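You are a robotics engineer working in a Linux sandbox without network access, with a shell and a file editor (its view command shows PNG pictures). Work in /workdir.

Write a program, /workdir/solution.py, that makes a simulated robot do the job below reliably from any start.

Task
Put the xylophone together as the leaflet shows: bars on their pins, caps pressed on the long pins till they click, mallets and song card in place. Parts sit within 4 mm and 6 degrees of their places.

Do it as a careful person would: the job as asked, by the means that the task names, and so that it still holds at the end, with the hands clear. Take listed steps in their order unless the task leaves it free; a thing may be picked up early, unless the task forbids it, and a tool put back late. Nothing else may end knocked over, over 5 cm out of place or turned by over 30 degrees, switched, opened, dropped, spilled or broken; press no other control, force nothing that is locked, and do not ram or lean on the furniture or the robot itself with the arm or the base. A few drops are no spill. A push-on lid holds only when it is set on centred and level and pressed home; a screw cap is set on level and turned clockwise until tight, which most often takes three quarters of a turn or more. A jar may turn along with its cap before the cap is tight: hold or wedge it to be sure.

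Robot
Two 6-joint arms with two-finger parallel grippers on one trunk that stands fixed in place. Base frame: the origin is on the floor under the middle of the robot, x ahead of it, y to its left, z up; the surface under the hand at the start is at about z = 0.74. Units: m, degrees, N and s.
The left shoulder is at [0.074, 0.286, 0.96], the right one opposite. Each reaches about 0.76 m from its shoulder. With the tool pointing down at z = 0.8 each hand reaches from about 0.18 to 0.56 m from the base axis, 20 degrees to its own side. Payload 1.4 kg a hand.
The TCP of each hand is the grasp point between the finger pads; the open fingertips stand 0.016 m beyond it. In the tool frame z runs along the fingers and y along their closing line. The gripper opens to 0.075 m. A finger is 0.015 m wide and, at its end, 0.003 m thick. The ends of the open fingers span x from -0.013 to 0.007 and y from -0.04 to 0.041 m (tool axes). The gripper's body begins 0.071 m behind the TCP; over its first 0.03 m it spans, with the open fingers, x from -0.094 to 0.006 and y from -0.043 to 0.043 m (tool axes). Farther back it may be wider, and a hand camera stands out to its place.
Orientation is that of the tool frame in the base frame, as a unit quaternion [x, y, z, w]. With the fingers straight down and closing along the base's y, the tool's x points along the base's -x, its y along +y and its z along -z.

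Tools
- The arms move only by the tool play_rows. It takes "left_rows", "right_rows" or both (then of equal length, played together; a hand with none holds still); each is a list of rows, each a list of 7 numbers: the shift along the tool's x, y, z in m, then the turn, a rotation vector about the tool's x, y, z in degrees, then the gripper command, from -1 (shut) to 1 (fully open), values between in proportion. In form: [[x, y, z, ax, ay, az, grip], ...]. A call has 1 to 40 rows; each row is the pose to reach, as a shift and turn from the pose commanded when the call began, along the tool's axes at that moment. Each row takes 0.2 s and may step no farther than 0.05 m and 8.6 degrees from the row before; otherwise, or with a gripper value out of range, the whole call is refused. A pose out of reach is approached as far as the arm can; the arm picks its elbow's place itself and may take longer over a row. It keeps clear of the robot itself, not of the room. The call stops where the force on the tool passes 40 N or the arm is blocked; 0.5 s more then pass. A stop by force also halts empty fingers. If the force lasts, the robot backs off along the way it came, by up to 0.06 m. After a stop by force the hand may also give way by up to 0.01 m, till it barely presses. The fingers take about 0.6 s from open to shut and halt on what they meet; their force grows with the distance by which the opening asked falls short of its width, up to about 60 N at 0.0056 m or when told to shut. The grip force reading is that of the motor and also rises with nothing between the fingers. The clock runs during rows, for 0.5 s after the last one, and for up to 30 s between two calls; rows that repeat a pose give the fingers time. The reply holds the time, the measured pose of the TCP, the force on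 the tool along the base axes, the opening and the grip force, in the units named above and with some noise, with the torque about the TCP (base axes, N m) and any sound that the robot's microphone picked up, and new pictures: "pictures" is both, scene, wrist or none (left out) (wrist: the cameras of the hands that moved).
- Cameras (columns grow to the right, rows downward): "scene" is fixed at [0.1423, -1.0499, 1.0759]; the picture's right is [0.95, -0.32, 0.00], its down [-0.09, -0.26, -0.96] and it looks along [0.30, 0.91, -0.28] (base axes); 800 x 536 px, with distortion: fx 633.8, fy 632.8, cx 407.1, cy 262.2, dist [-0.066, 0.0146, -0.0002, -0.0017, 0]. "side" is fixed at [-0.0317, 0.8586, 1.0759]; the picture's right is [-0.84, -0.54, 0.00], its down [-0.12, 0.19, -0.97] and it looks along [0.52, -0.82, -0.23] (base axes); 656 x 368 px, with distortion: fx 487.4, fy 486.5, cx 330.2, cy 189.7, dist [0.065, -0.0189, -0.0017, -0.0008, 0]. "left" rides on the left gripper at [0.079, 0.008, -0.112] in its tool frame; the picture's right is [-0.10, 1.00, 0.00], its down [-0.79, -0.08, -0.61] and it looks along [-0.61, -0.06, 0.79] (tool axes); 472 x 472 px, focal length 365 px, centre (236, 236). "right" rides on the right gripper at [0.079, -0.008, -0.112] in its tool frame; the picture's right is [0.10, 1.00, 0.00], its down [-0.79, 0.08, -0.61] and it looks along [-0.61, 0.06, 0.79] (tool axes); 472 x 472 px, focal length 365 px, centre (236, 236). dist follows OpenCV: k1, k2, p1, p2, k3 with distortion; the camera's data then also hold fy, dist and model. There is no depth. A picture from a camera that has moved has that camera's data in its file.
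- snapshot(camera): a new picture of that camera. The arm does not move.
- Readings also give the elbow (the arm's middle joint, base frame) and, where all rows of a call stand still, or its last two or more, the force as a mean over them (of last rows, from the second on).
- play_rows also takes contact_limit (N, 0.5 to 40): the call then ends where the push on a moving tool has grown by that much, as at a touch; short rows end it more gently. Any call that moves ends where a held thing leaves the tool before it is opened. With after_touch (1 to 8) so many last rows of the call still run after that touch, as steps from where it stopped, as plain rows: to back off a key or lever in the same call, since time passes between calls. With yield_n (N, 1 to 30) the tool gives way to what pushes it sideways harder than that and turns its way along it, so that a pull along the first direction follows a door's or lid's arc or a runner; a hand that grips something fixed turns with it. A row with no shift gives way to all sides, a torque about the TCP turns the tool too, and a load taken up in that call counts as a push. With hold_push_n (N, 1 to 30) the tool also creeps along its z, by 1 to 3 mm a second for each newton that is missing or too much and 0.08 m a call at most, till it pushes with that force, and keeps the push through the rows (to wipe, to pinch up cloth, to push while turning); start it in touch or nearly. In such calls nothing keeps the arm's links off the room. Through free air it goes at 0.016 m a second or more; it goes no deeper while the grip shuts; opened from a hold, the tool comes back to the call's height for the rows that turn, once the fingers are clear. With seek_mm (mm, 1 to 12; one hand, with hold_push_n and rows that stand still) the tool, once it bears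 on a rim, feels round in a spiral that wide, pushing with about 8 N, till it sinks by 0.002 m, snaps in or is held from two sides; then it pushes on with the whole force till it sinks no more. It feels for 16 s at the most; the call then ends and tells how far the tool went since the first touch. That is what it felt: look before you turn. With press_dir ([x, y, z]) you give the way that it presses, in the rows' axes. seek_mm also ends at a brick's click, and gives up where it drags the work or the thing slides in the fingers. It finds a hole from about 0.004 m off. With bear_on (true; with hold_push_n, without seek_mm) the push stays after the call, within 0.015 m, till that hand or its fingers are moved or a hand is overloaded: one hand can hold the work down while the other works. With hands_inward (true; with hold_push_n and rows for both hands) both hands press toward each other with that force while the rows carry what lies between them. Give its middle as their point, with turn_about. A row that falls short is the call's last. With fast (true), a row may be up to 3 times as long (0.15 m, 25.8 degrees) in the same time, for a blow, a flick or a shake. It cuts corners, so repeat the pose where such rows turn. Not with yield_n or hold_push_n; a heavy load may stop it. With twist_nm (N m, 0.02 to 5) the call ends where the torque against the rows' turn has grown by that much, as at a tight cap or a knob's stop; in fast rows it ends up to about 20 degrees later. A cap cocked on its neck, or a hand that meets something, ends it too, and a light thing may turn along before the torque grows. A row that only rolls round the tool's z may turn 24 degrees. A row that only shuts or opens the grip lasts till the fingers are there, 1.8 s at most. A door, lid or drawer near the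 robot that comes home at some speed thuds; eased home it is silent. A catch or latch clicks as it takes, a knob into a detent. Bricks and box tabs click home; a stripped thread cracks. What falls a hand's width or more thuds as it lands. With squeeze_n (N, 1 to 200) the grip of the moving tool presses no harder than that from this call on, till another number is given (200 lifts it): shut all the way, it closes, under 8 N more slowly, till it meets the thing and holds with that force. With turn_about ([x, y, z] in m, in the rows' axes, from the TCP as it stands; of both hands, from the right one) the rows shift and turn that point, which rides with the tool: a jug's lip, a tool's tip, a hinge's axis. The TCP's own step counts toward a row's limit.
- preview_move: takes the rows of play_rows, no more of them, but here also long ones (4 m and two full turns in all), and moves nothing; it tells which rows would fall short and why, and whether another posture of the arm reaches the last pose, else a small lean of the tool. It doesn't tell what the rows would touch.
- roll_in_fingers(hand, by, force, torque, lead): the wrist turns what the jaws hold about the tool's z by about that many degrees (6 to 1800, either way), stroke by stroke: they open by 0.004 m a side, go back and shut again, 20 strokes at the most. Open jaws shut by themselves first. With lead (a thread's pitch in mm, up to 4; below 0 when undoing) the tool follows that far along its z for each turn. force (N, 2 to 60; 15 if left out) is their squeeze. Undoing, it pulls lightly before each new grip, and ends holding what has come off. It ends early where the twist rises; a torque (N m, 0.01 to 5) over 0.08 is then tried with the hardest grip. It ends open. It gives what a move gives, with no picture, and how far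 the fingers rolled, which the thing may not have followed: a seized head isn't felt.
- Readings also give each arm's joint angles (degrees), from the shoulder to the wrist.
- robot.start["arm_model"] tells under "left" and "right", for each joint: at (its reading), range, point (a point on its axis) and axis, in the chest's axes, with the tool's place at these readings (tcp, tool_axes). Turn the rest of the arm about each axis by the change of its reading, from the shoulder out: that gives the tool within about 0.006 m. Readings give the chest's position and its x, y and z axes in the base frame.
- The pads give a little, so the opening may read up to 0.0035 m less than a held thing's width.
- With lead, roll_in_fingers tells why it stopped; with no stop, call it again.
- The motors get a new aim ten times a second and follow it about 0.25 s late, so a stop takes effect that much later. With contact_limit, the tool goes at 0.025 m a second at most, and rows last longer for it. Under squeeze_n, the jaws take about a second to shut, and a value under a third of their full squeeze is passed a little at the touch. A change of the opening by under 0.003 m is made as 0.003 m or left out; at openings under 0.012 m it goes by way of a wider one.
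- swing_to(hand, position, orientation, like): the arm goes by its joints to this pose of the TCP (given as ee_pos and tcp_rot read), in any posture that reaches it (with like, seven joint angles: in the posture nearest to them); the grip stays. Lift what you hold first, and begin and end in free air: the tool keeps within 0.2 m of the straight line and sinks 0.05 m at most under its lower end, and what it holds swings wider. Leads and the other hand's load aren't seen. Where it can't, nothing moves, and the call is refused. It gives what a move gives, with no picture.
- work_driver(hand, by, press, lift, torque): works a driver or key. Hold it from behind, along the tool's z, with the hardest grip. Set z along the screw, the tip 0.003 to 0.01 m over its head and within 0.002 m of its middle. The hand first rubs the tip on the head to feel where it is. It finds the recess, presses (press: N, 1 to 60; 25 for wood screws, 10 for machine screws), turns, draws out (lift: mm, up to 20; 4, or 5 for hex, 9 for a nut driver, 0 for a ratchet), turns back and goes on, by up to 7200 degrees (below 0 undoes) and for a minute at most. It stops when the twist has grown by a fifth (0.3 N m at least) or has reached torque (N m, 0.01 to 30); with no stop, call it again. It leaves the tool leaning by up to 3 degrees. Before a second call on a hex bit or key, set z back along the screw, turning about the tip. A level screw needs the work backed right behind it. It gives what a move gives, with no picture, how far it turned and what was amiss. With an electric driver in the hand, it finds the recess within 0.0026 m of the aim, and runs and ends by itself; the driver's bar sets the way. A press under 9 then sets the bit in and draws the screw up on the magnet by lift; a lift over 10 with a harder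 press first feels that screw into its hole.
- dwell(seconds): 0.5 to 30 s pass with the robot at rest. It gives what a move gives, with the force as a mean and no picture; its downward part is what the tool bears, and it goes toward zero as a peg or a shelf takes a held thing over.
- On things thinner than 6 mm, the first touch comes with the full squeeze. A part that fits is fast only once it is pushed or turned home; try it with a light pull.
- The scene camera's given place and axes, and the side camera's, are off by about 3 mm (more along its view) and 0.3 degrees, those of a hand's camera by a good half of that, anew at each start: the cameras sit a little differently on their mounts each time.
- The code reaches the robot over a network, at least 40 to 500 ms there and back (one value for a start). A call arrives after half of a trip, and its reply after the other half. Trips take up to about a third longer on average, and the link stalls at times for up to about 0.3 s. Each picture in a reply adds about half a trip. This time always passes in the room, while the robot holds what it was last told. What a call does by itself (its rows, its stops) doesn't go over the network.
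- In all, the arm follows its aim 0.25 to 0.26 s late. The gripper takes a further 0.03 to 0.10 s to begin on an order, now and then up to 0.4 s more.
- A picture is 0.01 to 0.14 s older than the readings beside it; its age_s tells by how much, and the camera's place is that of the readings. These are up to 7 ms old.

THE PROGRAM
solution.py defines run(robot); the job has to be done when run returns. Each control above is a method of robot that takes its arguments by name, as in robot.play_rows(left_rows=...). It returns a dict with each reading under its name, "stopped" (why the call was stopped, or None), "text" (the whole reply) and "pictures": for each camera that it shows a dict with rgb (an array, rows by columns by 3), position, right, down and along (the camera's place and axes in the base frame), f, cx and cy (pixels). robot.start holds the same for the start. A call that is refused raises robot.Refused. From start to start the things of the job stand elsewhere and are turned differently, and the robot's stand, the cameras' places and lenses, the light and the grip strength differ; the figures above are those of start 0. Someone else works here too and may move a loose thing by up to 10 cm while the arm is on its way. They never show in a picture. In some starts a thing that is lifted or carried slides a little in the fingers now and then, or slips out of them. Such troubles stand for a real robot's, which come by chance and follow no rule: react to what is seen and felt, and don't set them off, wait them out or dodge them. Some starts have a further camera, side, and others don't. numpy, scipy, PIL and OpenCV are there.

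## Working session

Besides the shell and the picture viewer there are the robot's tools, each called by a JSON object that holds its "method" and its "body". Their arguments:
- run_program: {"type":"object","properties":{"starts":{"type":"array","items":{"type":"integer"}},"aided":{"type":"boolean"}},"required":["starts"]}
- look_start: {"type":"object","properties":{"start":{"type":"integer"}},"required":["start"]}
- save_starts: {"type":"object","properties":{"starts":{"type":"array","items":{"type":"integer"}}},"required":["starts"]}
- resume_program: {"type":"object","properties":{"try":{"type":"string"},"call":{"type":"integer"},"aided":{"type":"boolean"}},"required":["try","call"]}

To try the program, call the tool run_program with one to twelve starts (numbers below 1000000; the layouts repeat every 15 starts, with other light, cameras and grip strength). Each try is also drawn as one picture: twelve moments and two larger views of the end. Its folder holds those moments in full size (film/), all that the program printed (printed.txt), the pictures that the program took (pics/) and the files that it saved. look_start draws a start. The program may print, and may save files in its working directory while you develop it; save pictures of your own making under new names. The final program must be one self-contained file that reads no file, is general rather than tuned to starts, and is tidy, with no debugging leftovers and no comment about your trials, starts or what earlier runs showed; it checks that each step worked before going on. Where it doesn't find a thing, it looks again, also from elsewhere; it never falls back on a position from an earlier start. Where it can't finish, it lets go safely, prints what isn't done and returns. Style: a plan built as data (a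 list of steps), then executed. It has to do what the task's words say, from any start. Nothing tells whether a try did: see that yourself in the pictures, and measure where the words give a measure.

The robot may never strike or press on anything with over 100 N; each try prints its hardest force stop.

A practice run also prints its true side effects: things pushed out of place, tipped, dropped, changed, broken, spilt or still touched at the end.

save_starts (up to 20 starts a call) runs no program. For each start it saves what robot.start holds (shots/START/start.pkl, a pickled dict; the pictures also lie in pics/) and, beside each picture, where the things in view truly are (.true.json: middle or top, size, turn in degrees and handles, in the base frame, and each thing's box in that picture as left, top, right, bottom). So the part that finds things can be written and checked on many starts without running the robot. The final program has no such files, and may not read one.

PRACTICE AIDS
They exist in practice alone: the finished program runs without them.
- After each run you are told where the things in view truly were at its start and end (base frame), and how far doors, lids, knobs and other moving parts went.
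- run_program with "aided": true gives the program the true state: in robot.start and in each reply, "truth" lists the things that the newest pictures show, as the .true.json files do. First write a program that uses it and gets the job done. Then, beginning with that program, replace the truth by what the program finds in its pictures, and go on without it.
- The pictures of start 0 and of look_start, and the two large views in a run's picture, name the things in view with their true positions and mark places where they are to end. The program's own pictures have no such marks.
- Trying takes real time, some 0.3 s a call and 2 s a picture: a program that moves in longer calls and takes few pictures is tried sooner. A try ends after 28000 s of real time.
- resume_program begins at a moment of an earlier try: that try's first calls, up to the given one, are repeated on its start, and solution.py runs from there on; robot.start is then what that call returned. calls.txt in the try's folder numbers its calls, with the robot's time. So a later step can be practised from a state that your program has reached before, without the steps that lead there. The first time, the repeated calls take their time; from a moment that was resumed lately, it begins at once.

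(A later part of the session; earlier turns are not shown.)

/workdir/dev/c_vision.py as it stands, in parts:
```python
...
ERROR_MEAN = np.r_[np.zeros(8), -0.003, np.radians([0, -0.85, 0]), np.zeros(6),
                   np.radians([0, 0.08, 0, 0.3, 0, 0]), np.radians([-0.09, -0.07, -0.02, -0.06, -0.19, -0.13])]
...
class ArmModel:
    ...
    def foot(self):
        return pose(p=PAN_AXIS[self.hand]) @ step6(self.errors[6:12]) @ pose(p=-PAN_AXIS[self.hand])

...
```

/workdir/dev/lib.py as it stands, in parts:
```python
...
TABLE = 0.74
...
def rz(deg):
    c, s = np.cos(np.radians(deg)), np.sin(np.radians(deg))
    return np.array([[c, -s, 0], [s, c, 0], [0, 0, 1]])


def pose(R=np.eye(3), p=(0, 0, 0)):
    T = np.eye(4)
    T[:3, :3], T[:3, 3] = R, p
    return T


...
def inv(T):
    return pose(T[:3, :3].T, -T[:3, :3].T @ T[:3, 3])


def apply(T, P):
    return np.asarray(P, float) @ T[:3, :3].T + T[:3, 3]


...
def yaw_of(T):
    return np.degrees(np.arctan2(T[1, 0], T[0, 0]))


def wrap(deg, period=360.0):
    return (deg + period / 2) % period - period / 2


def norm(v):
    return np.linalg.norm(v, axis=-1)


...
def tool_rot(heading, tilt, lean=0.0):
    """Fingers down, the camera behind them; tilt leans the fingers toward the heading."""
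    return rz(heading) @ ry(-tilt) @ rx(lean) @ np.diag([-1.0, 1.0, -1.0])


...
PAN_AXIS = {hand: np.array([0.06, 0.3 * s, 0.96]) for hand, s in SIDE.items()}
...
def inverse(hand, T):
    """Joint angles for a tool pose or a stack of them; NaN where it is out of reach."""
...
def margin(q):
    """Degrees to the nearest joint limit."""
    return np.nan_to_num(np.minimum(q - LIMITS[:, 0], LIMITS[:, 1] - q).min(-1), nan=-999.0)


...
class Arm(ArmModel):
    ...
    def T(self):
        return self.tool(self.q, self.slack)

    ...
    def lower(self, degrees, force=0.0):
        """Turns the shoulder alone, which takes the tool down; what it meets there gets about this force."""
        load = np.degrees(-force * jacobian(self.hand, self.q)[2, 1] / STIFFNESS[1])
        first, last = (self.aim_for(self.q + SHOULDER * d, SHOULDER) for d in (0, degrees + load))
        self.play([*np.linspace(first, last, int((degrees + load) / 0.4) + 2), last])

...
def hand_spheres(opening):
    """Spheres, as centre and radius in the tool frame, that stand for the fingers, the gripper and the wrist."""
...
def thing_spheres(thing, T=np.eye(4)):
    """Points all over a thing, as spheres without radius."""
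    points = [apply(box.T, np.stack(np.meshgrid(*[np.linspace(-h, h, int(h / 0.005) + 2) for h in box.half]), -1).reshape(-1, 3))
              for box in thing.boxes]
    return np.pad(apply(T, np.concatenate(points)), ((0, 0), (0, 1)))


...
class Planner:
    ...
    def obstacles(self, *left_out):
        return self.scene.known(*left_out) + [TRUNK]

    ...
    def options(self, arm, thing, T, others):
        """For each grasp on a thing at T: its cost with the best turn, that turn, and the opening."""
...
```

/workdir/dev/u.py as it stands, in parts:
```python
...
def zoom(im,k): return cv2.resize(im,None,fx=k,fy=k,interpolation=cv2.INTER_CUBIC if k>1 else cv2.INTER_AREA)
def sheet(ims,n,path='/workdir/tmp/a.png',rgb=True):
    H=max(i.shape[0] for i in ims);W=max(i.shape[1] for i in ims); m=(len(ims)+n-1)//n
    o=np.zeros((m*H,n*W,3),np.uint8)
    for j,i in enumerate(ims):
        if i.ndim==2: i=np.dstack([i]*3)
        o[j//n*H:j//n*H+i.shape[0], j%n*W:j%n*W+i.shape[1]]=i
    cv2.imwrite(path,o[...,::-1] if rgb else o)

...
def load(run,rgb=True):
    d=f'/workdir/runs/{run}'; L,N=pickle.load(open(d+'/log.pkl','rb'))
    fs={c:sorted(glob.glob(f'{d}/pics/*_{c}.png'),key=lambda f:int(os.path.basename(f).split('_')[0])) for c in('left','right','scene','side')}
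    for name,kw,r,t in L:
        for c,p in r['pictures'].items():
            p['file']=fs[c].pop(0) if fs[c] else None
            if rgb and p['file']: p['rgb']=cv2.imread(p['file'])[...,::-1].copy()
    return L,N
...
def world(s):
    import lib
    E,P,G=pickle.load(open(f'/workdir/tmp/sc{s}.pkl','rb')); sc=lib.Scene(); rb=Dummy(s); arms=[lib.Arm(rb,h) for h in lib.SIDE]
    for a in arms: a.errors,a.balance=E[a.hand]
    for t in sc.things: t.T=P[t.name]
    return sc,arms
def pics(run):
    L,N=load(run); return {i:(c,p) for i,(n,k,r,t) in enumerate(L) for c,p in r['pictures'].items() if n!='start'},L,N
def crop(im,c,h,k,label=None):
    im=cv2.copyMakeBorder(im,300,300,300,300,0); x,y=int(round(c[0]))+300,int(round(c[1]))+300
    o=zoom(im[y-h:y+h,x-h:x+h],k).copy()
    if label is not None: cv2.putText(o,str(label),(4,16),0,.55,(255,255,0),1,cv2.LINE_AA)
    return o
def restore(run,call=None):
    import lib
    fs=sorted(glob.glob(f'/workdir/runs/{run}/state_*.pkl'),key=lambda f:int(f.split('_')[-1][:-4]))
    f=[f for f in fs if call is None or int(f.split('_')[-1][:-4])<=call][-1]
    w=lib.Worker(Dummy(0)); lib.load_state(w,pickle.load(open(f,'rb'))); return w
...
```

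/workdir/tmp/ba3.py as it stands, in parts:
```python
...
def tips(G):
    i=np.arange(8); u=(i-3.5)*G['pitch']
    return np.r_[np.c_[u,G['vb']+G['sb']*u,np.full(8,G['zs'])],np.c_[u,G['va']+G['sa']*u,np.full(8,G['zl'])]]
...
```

```bash
cd /workdir; python -c "
import sys; sys.path.insert(0,'dev')
from u import *
ims=[cv2.imread(f'tmp/top{s}.png') for s in (0,1,3,4,9,10)]
print(ims[0].shape)
ims=[zoom(i,0.75) for i in ims]
sheet(ims,2,rgb=False)
"; cat runs/008_start11/notes.txt | head -80
```

```text
(500, 1100, 3)
85 saved survey
89 pre teal bar [ 0.0002 -0.0007 -0.     -0.      0.      0.0037] [(85, np.float64(1.0))]
92 poise 1 1.25 0.1 [0.2  0.75 0.   0.11 0.   0.3 ]
93 at [-0.0007  0.0014 -0.0003 -0.0046 -0.0008  0.002 ] [0.001  0.0012 0.0004]
95 opening 0.0228 55.9 [0.0012 0.001  0.0005]
96 held [ 0.001   0.0011 -0.0002  0.      0.0009  0.0044] [(51, np.float64(1.0))]
97 saved taken
99 frame [-0.0004 -0.0004  0.0008  0.0002 -0.0016 -0.0008] 208 0.91 6
99 inhand (array([ 0.0033,  0.0005, -0.0022,  0.003 ,  0.015 , -0.0038]), 47, np.float64(0.96))
101 frame [ 0.0006  0.0004 -0.0002  0.0009  0.0006  0.0012] 180 0.9 5
101 inhand (array([ 0.0003,  0.0011, -0.0016,  0.0013, -0.0058,  0.0019]), 41, np.float64(0.8))
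103 poise 2 0.48 0.15 [ 0.01  1.07  0.    0.12  0.   -0.14]
105 lowered [-0.001  -0.0003  0.0185] [-1.9, 1.7, 1.1]
107 pressed 3 [-0.0012 -0.0018  0.0015 -0.0093  0.0074  0.0012] [0.2, -0.1, 8.0] []
108 pressed 6 [-0.0017 -0.0016  0.0018 -0.0096  0.0065  0.0027] [2.1, -1.5, 7.4] []
113 saved seated
117 pre blue bar [-0.0022 -0.0007 -0.     -0.     -0.     -0.0012] [(77, np.float64(1.0))]
120 poise 1 0.59 0.12 [ 0.04  0.9   0.   -0.13  0.    0.17]
121 at [-0.0008 -0.0006 -0.001   0.0015  0.0046 -0.0023] [ 0.0007 -0.0003  0.0012]
123 opening 0.0228 56.2 [ 0.0008 -0.0001  0.0017]
124 held [ 0.0012 -0.0008 -0.0002 -0.      0.0009 -0.0019] [(51, np.float64(1.0))]
125 saved taken
127 frame [0.0005 0.0007 0.0004 0.0015 0.0023 0.0015] 188 0.9 5
127 inhand (array([-0.0001,  0.0003, -0.0015,  0.001 ,  0.0067, -0.0008]), 51, np.float64(1.0))
129 frame [-0.0003 -0.0003 -0.0011  0.0006  0.002  -0.0003] 164 0.9 1
129 inhand (array([ 0.0004, -0.0002, -0.0015, -0.0051,  0.0049, -0.0016]), 51, np.float64(1.0))
130 poise 1 0.32 0.2 [-0.01  1.13  0.   -0.1   0.    0.2 ]
132 lowered [-0.0022  0.0014  0.0153] [-4.8, -3.9, 0.9]
134 pressed 3 [-0.0027  0.0012  0.0021  0.0107  0.0183  0.0002] [0.7, 1.8, 6.9] []
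135 pressed 6 [-0.0028  0.0011  0.0018  0.0056  0.0135  0.0001] [4.8, 5.2, 6.2] []
140 saved seated
144 pre purple bar [ 0.0002  0.     -0.      0.     -0.      0.0006] [(77, np.float64(1.0))]
147 poise 1 1.23 0.11 [ 0.06  0.69  0.    0.29  0.   -0.05]
148 at [ 0.0003 -0.      0.0021 -0.0002  0.0014 -0.0016] [ 0.0003  0.0007 -0.0019]
150 opening 0.0228 55.5 [ 0.0005  0.0008 -0.0015]
151 held [ 0.0016 -0.0011 -0.0001  0.      0.0004 -0.0005] [(39, np.float64(1.0))]
152 saved taken
155 frame [ 0.0012  0.001   0.0003 -0.0008  0.0029  0.0033] 136 0.89 2
155 inhand (array([-0.0003,  0.0013,  0.0004, -0.0053,  0.0032, -0.0078]), 32, np.float64(0.82))
157 frame [ 0.0001 -0.0001  0.0001 -0.0005  0.0008 -0.0004] 105 0.88 3
157 inhand (array([ 0.    ,  0.0019,  0.0005, -0.0062,  0.0013,  0.0064]), 39, np.float64(1.0))
159 poise 2 0.63 0.2 [-0.04  0.9   0.    0.11  0.    0.18]
161 lowered [-0.0011 -0.0024  0.0128] [-3.6, 1.5, 0.4]
163 pressed 3 [-0.0004 -0.0035  0.0012 -0.0212  0.0042 -0.0002] [3.2, -0.9, 10.1] []
164 pressed 6 [-0.0006 -0.003   0.0013 -0.0169  0.0055 -0.    ] [4.3, -2.0, 6.6] []
169 saved seated
171 pre cap 6 [ 0.0006 -0.0002  0.      0.      0.      0.    ] [(24, np.float64(1.0))]
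174 poise 1 1.32 0.18 [-0.19  0.96  0.    0.12  0.   -0.01]
175 at [-0.0006 -0.0012 -0.0004  0.0033  0.0014  0.0026] [ 0.0005 -0.0012  0.0005]
177 opening 0.0139 21.3 [ 0.0007 -0.0013  0.0006]
178 held [0. 0. 0. 0. 0. 0.] []
179 saved taken
181 frame [-0.0002 -0.0003  0.0006  0.0011 -0.0004 -0.0018] 194 0.93 4
181 inhand None
183 frame [ 0.0003  0.0005  0.0002  0.0004 -0.      0.0024] 159 0.94 4
183 inhand None
184 poise 1 0.73 0.08 [0.05 1.04 0.   0.11 0.   0.14]
186 lowered [-0.0011  0.0003  0.0078] [-2.8, 2.1, 2.0]
188 pressed 3 [-0.0011  0.0001  0.0032 -0.0063  0.0133 -0.0006] [2.6, -0.2, 10.3] []
189 pressed 6 [-0.001   0.0004  0.0033  0.0001  0.0078 -0.0002] [3.2, -0.4, 7.6] []
190 pressed 12 [-0.0016  0.0001  0.0018  0.0002  0.0088 -0.0011] [1.0, -0.8, 15.7] []
191 pressed 20 [-0.0018 -0.0004  0.0014 -0.0002  0.0105 -0.002 ] [-0.1, 1.1, 21.3] []
192 pressed 28 [-0.0038 -0.0023 -0.0019 -0.0044  0.0135 -0.0005] [-0.7, 0.3, 27.2] []
197 saved seated
201 pre cap 3 [-0.0009 -0.0009 -0.      0.     -0.      0.    ] [(24, np.float64(1.0))]
205 poise 2 0.4 0.2 [ 0.05  0.95  0.    0.04  0.   -0.16]
206 at [ 0.0001 -0.0002  0.0002  0.0012 -0.0005  0.0029] [ 0.     -0.0002 -0.0003]
208 opening 0.0139 30.9 [ 0.0002 -0.0003  0.0006]
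209 held [0. 0. 0. 0. 0. 0.] []
210 saved taken
212 frame [0.0012 0.0009 0.0001 0.0032 0.0007 0.0011] 95 0.86 1
212 inhand None
214 frame [ 0.0003 -0.002  -0.0009  0.0002  0.0016 -0.0044] 84 0.87 1
214 inhand None
216 poise 2 0.72 0.33 [-0.1   1.06  0.   -0.06  0.    0.25]
218 lowered [0.0001 0.0004 0.0114] [-6.1, -5.6, 3.8]
220 pressed 3 [-0.0002 -0.0005  0.0105 -0.0049 -0.0016  0.0008] [5.4, 5.2, 6.6] []
221 pressed 6 [-0.0001  0.0002  0.0085 -0.003  -0.0017  0.0019] [0.1, 1.2, 13.5] []
222 pressed 12 [ 0.0005  0.0004  0.0068 -0.0018 -0.0031  0.0016] [-0.7, -1.4, 17.0] []
223 pressed 20 [ 0.0093  0.0022 -0.0086  0.0032 -0.0299  0.0122] [-0.2, 0.8, 19.1] []
```

View /workdir/tmp/a.png

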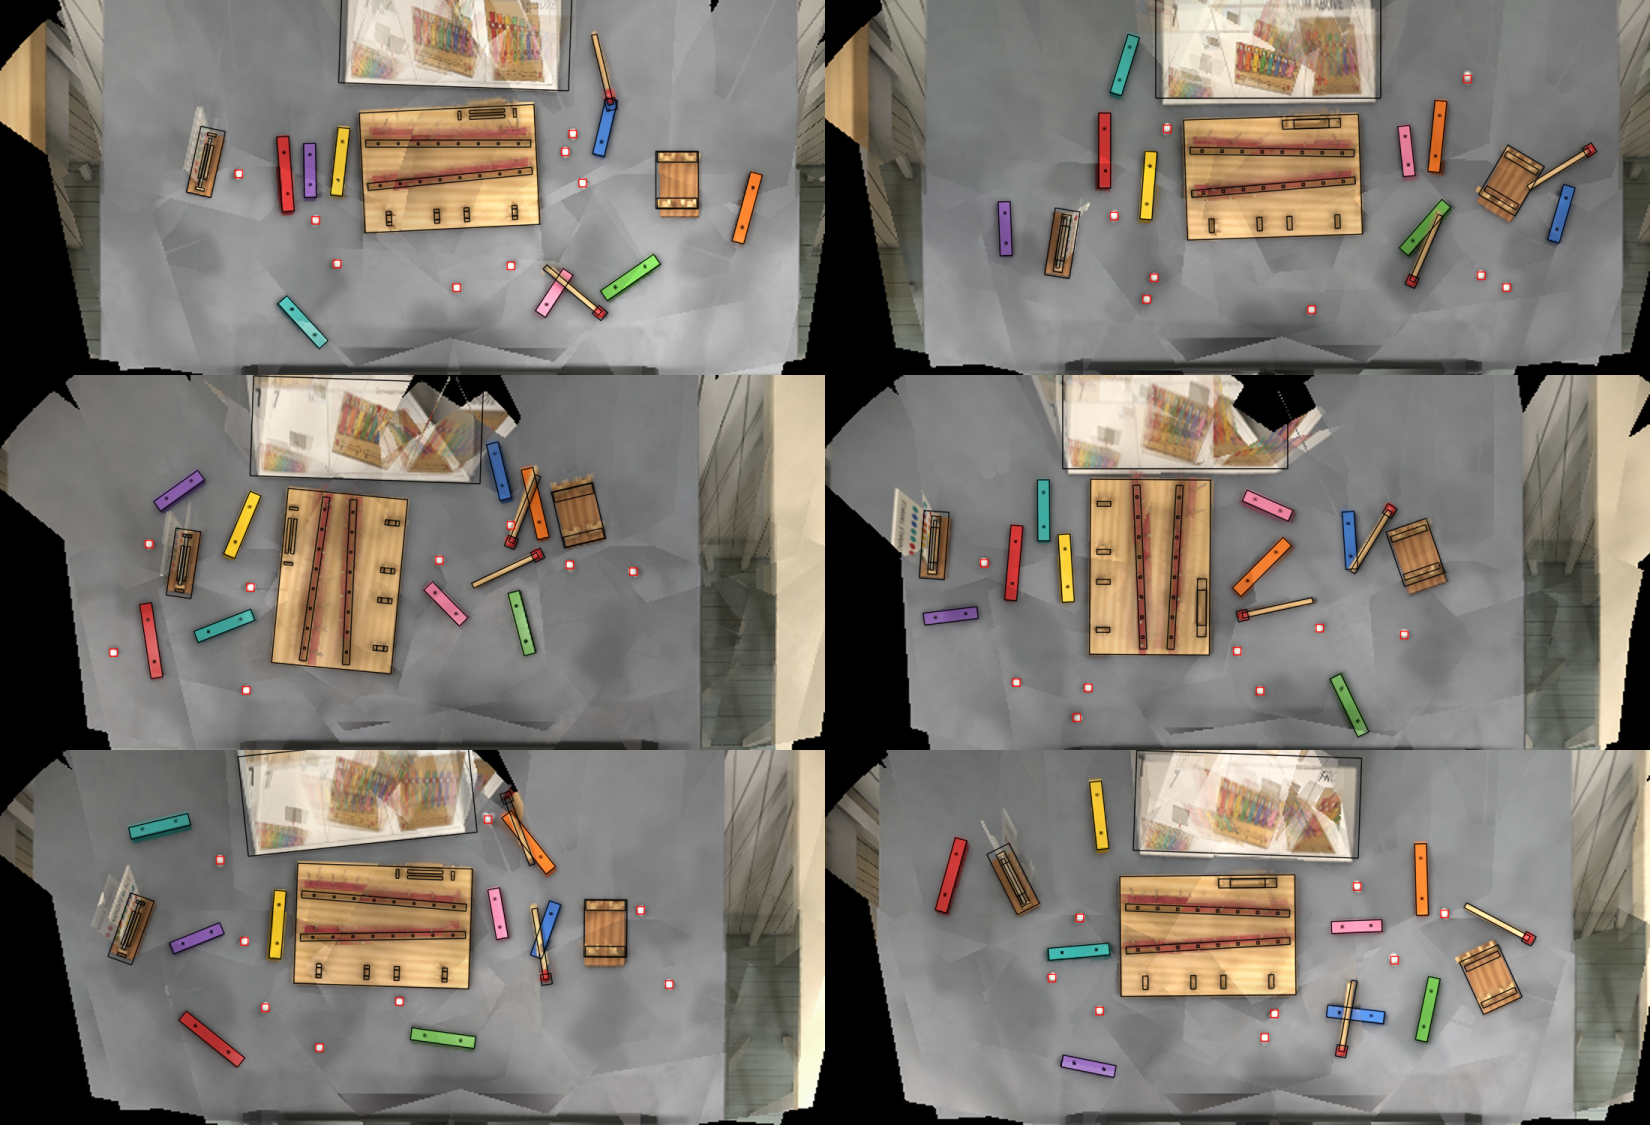

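View /workdir/start0/pics/000_scene.png

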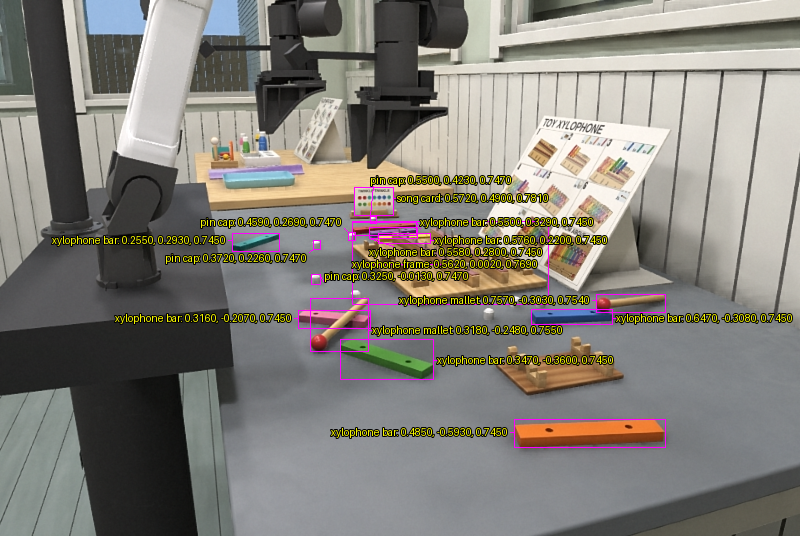

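```bash
cd /workdir; cat > tmp/t10.py <<'E'
import sys,time; sys.path.insert(0,'/workdir/dev')
from u import *; from lib import *
for s in range(15):
    sc,arms=world(s); pl=Planner(sc,arms)
    for t in sc.bars+sc.caps+sc.mallets+[sc.card]:
        fixed=[o for o in pl.obstacles(t) if o.kind in('frame','fixture','card')]
        reach=min(pl.reach(a,t,t.T).min() for a in arms)
        free=min(pl.options(a,t,t.T,fixed)[0].min() for a in arms)
        allo=min(pl.options(a,t,t.T,pl.obstacles(t))[0].min() for a in arms)
        if not np.isfinite(allo):
            P=apply(t.T,thing_spheres(t)[:,:3]); a=min(arms,key=lambda a:norm(t.T[:2,3]-PAN_AXIS[a.hand][:2])); r=norm(P[:,:2]-PAN_AXIS[a.hand][:2]); d=P.mean(0)-PAN_AXIS[a.hand]
            print(s,t.name,P.mean(0).round(3),a.hand,'r %.3f..%.3f'%(r.min(),r.max()),'skew',round(wrap(yaw_of(t.T)-np.degrees(np.arctan2(d[1],d[0])),180)),'reach',round(reach,1),'fixed',round(free,1))
E
python tmp/t10.py; python - <<'E'
import sys; sys.path.insert(0,'/workdir/dev')
from u import *
L,N=load('008_start11',False)
for i,(n,k,r,t) in enumerate(L):
    if 'snap' in r.get('text','') and n!='snapshot': print(i,list(r.keys())); print(r['text']); break
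for run in ('008_start11','008_start26'):
  L,N=load(run,False)
  for i,(n,k,r,t) in enumerate(L):
    for l in r.get('text','').split('\n'):
        if 'heard' in l or (r.get('stopped') and 'stop' in l.lower()): print(run,i,l[:200])
E
```

```text
0 mallet 2 [ 0.738 -0.312  0.757] right r 0.616..0.770 skew 14 reach inf fixed inf
2 red bar [0.695 0.478 0.745] left r 0.647..0.677 skew -89 reach inf fixed inf
3 purple bar [0.667 0.54  0.746] left r 0.630..0.679 skew -76 reach inf fixed inf
3 cap 8 [ 0.598 -0.124  0.747] right r 0.556..0.575 skew -18 reach 0.0 fixed 0.0
5 blue bar [ 0.649 -0.237  0.746] right r 0.575..0.616 skew 81 reach inf fixed inf
6 blue bar [ 0.662 -0.189  0.745] right r 0.589..0.640 skew -76 reach inf fixed inf
7 teal bar [0.639 0.642 0.745] left r 0.623..0.724 skew -47 reach inf fixed inf
9 teal bar [0.746 0.579 0.746] left r 0.722..0.764 skew 81 reach inf fixed inf
9 cap 8 [ 0.759 -0.078  0.747] right r 0.724..0.743 skew -18 reach inf fixed inf
10 red bar [0.648 0.646 0.745] left r 0.623..0.744 skew -46 reach inf fixed inf
11 orange bar [ 0.739 -0.338  0.746] right r 0.651..0.715 skew -73 reach inf fixed inf
11 yellow bar [0.593 0.195 0.746] left r 0.529..0.566 skew -84 reach inf fixed inf
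12 mallet 1 [ 0.646 -0.199  0.755] right r 0.575..0.625 skew 78 reach inf fixed inf
14 orange bar [ 0.606 -0.582  0.745] right r 0.564..0.670 skew 52 reach 0.9 fixed 0.9
14 cap 8 [ 0.758 -0.16   0.747] right r 0.703..0.721 skew -11 reach inf fixed inf
190 ['stopped', 'text', 'clock', 'left_ee_pos', 'left_tcp_rot', 'left_ft_force', 'left_mean force', 'left_ft_torque', 'left_opening', 'left_grip_force', 'left_joint angles', 'left_elbow', 'right_ee_pos', 'right_tcp_rot', 'right_ft_force', 'right_mean force', 'right_ft_torque', 'right_opening', 'right_grip_force', 'right_joint angles', 'right_elbow', "left joints allow a turn about the tool's z of", 'chest position', 'chest axes', 'heard', 'pictures']
clock: 304.8
left_ee_pos: [0.3742, 0.1013, 0.8079]
left_tcp_rot: [0.701, 0.708, -0.076, 0.032]
left_ft_force: [1.0, -0.8, 15.7]
left_mean force: [1.31, 0.21, 15.9]
left_ft_torque: [-0.06, -0.03, -0.06]
left_opening: 0.0139
left_grip_force: 32.8
left_joint angles: [33.7, 34.4, 0.0, 99.2, 44.4, 80.8, -55.6]
left_elbow: [0.2011, 0.2058, 1.1781]
right_ee_pos: [0.2664, -0.4564, 0.9807]
right_tcp_rot: [0.24, 0.97, -0.001, 0.022]
right_ft_force: [0.9, -0.9, 0.2]
right_mean force: [1.7, -0.87, 0.29]
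right_ft_torque: [-0.01, -0.06, 0.02]
right_opening: 0.0326
right_grip_force: 0.0
right_joint angles: [-36.3, 4.4, 0.0, 99.5, 73.7, 89.1, -8.4]
right_elbow: [0.0922, -0.3238, 1.2231]
left joints allow a turn about the tool's z of: [60.0, -180.0]
chest position: [-0.0003, 0.0, 0.96]
chest axes: [[1.0, 0.0, 0.0002], [0.0, 1.0, 0.0], [-0.0002, 0.0, 1.0]]
heard: snap
008_start11 190 heard: snap
008_start26 199 heard: snap
```

```bash
cd /workdir; cat > tmp/t11.py <<'E'
import sys,time; sys.path.insert(0,'/workdir/dev')
from u import *; from lib import *
sc,arms=world(9); a=arms[1]; a.errors=ERROR_MEAN.copy()
for opening in (0,0.03,0.075):
  S=hand_spheres(opening); tips=S[S[:,2]==0.016][:,:3]
  for roll in (0,20,40,60,80,100,112):
    best=(0,)
    for tilt in range(30,86,2):
        R=tool_rot(0,tilt)@rz(roll); P=tips@R.T; tip=tips[P[:,2]<P[:,2].min()+5e-4].mean(0)
        low=((S[:,:3]-tip)@R.T)[:,2]-S[:,3]
        if low[S[:,2]<-0.04].min()+0.011<0.008: continue
        rs=np.arange(.6,.8,.002); Ts=np.array([pose(R,np.array([.06+r,-.3,TABLE+.011])-R@tip) for r in rs])
        q=inverse(a.hand,inv(a.foot())@Ts)
        out=[]
        for e in (38,30,20):
            ok=(margin(q)>3)&(q[:,2]>e); out.append(round(rs[ok].max(),3) if ok.any() else 0)
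        if out[1]>best[0]: best=(out[1],tilt,out)
    print(opening,roll,best[1:])
E
python tmp/t11.py; python - <<'E'
import sys; sys.path.insert(0,'/workdir/dev')
from u import *
w=restore('008_start11',85)
for t in w.scene.things: print(t.name,t.T[:3,3].round(3),round(__import__('lib').yaw_of(t.T)))
E
```

```text
0 0 (52, [np.float64(0.694), np.float64(0.702), np.float64(0.706)])
0 20 (54, [np.float64(0.702), np.float64(0.708), np.float64(0.714)])
0 40 (58, [np.float64(0.718), np.float64(0.724), np.float64(0.728)])
0 60 (66, [np.float64(0.74), np.float64(0.746), np.float64(0.75)])
0 80 (66, [np.float64(0.742), np.float64(0.75), np.float64(0.754)])
0 100 (58, [np.float64(0.736), np.float64(0.742), np.float64(0.748)])
0 112 (52, [np.float64(0.728), np.float64(0.734), np.float64(0.74)])
0.03 0 (52, [np.float64(0.694), np.float64(0.702), np.float64(0.706)])
0.03 20 (56, [np.float64(0.706), np.float64(0.712), np.float64(0.716)])
0.03 40 (62, [np.float64(0.724), np.float64(0.732), np.float64(0.736)])
0.03 60 (72, [np.float64(0.746), np.float64(0.752), np.float64(0.758)])
0.03 80 (74, [np.float64(0.748), np.float64(0.756), np.float64(0.76)])
0.03 100 (62, [np.float64(0.738), np.float64(0.744), np.float64(0.748)])
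0.03 112 (52, [np.float64(0.72), np.float64(0.726), np.float64(0.732)])
0.075 0 (52, [np.float64(0.694), np.float64(0.702), np.float64(0.706)])
0.075 20 (58, [np.float64(0.708), np.float64(0.714), np.float64(0.718)])
0.075 40 (66, [np.float64(0.73), np.float64(0.736), np.float64(0.74)])
0.075 60 (76, [np.float64(0.75), np.float64(0.756), np.float64(0.762)])
0.075 80 (74, [np.float64(0.748), np.float64(0.754), np.float64(0.758)])
0.075 100 (62, [np.float64(0.73), np.float64(0.736), np.float64(0.74)])
0.075 112 (52, [np.float64(0.708), np.float64(0.714), np.float64(0.72)])
frame [0.356 0.045 0.74 ] 1
red bar [0.57  0.395 0.74 ] 163
orange bar [ 0.739 -0.337  0.74 ] 104
yellow bar [0.592 0.196 0.74 ] 85
green bar [ 0.47  -0.234  0.74 ] 6
teal bar [0.31  0.307 0.74 ] 162
blue bar [ 0.373 -0.161  0.74 ] 37
purple bar [0.495 0.619 0.74 ] 70
pink bar [ 0.618 -0.159  0.74 ] 8
mallet 1 [ 0.449 -0.192  0.757] 128
mallet 2 [ 0.507 -0.524  0.75 ] -32
card stand [0.584 0.496 0.74 ] 6
song card [0.58  0.495 0.746] 6
mallet rack [ 0.512 -0.39   0.74 ] 4
leaflet [0.711 0.156 0.74 ] 6
cap 1 [0.635 0.307 0.739] 0
cap 2 [ 0.305 -0.352  0.74 ] 0
cap 3 [ 0.54  -0.139  0.739] 0
cap 4 [ 0.355 -0.271  0.739] 0
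cap 5 [0.643 0.154 0.739] 0
cap 6 [0.408 0.275 0.739] 0
cap 7 [ 0.698 -0.098  0.739] 0
cap 8 [0.553 0.291 0.739] 0
```

View /workdir/tmp/top11.png

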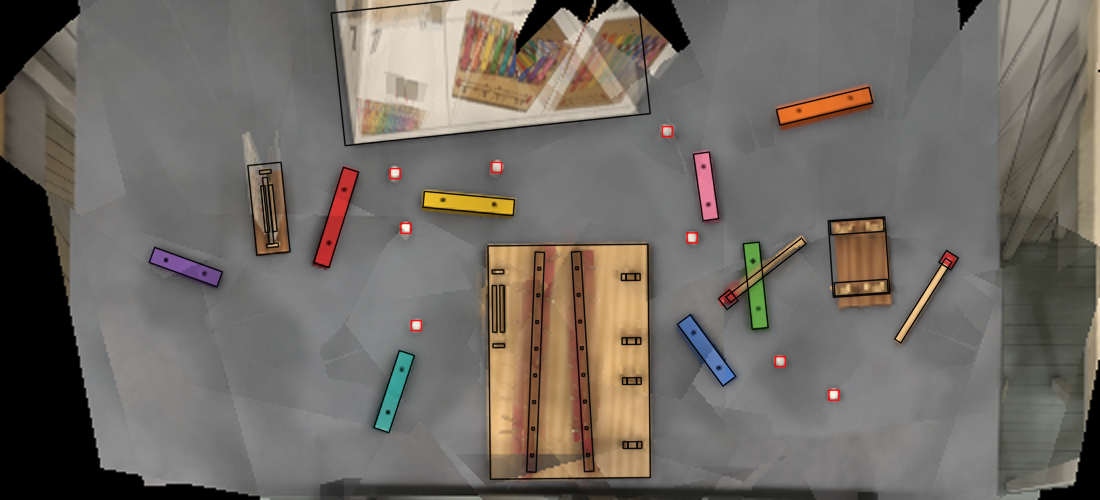

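```bash
cd /workdir
python - <<'E'
import sys; sys.path.insert(0,'/workdir/dev')
from u import *
P,L,N=pics('008_start11')
ims=[crop(P[i][1]['rgb'],(245,205),55,3,i) for i in (176,178,183,185,187,207,209,214,217,219)]
sheet(ims,5)
E
```

```text
(no output)
```

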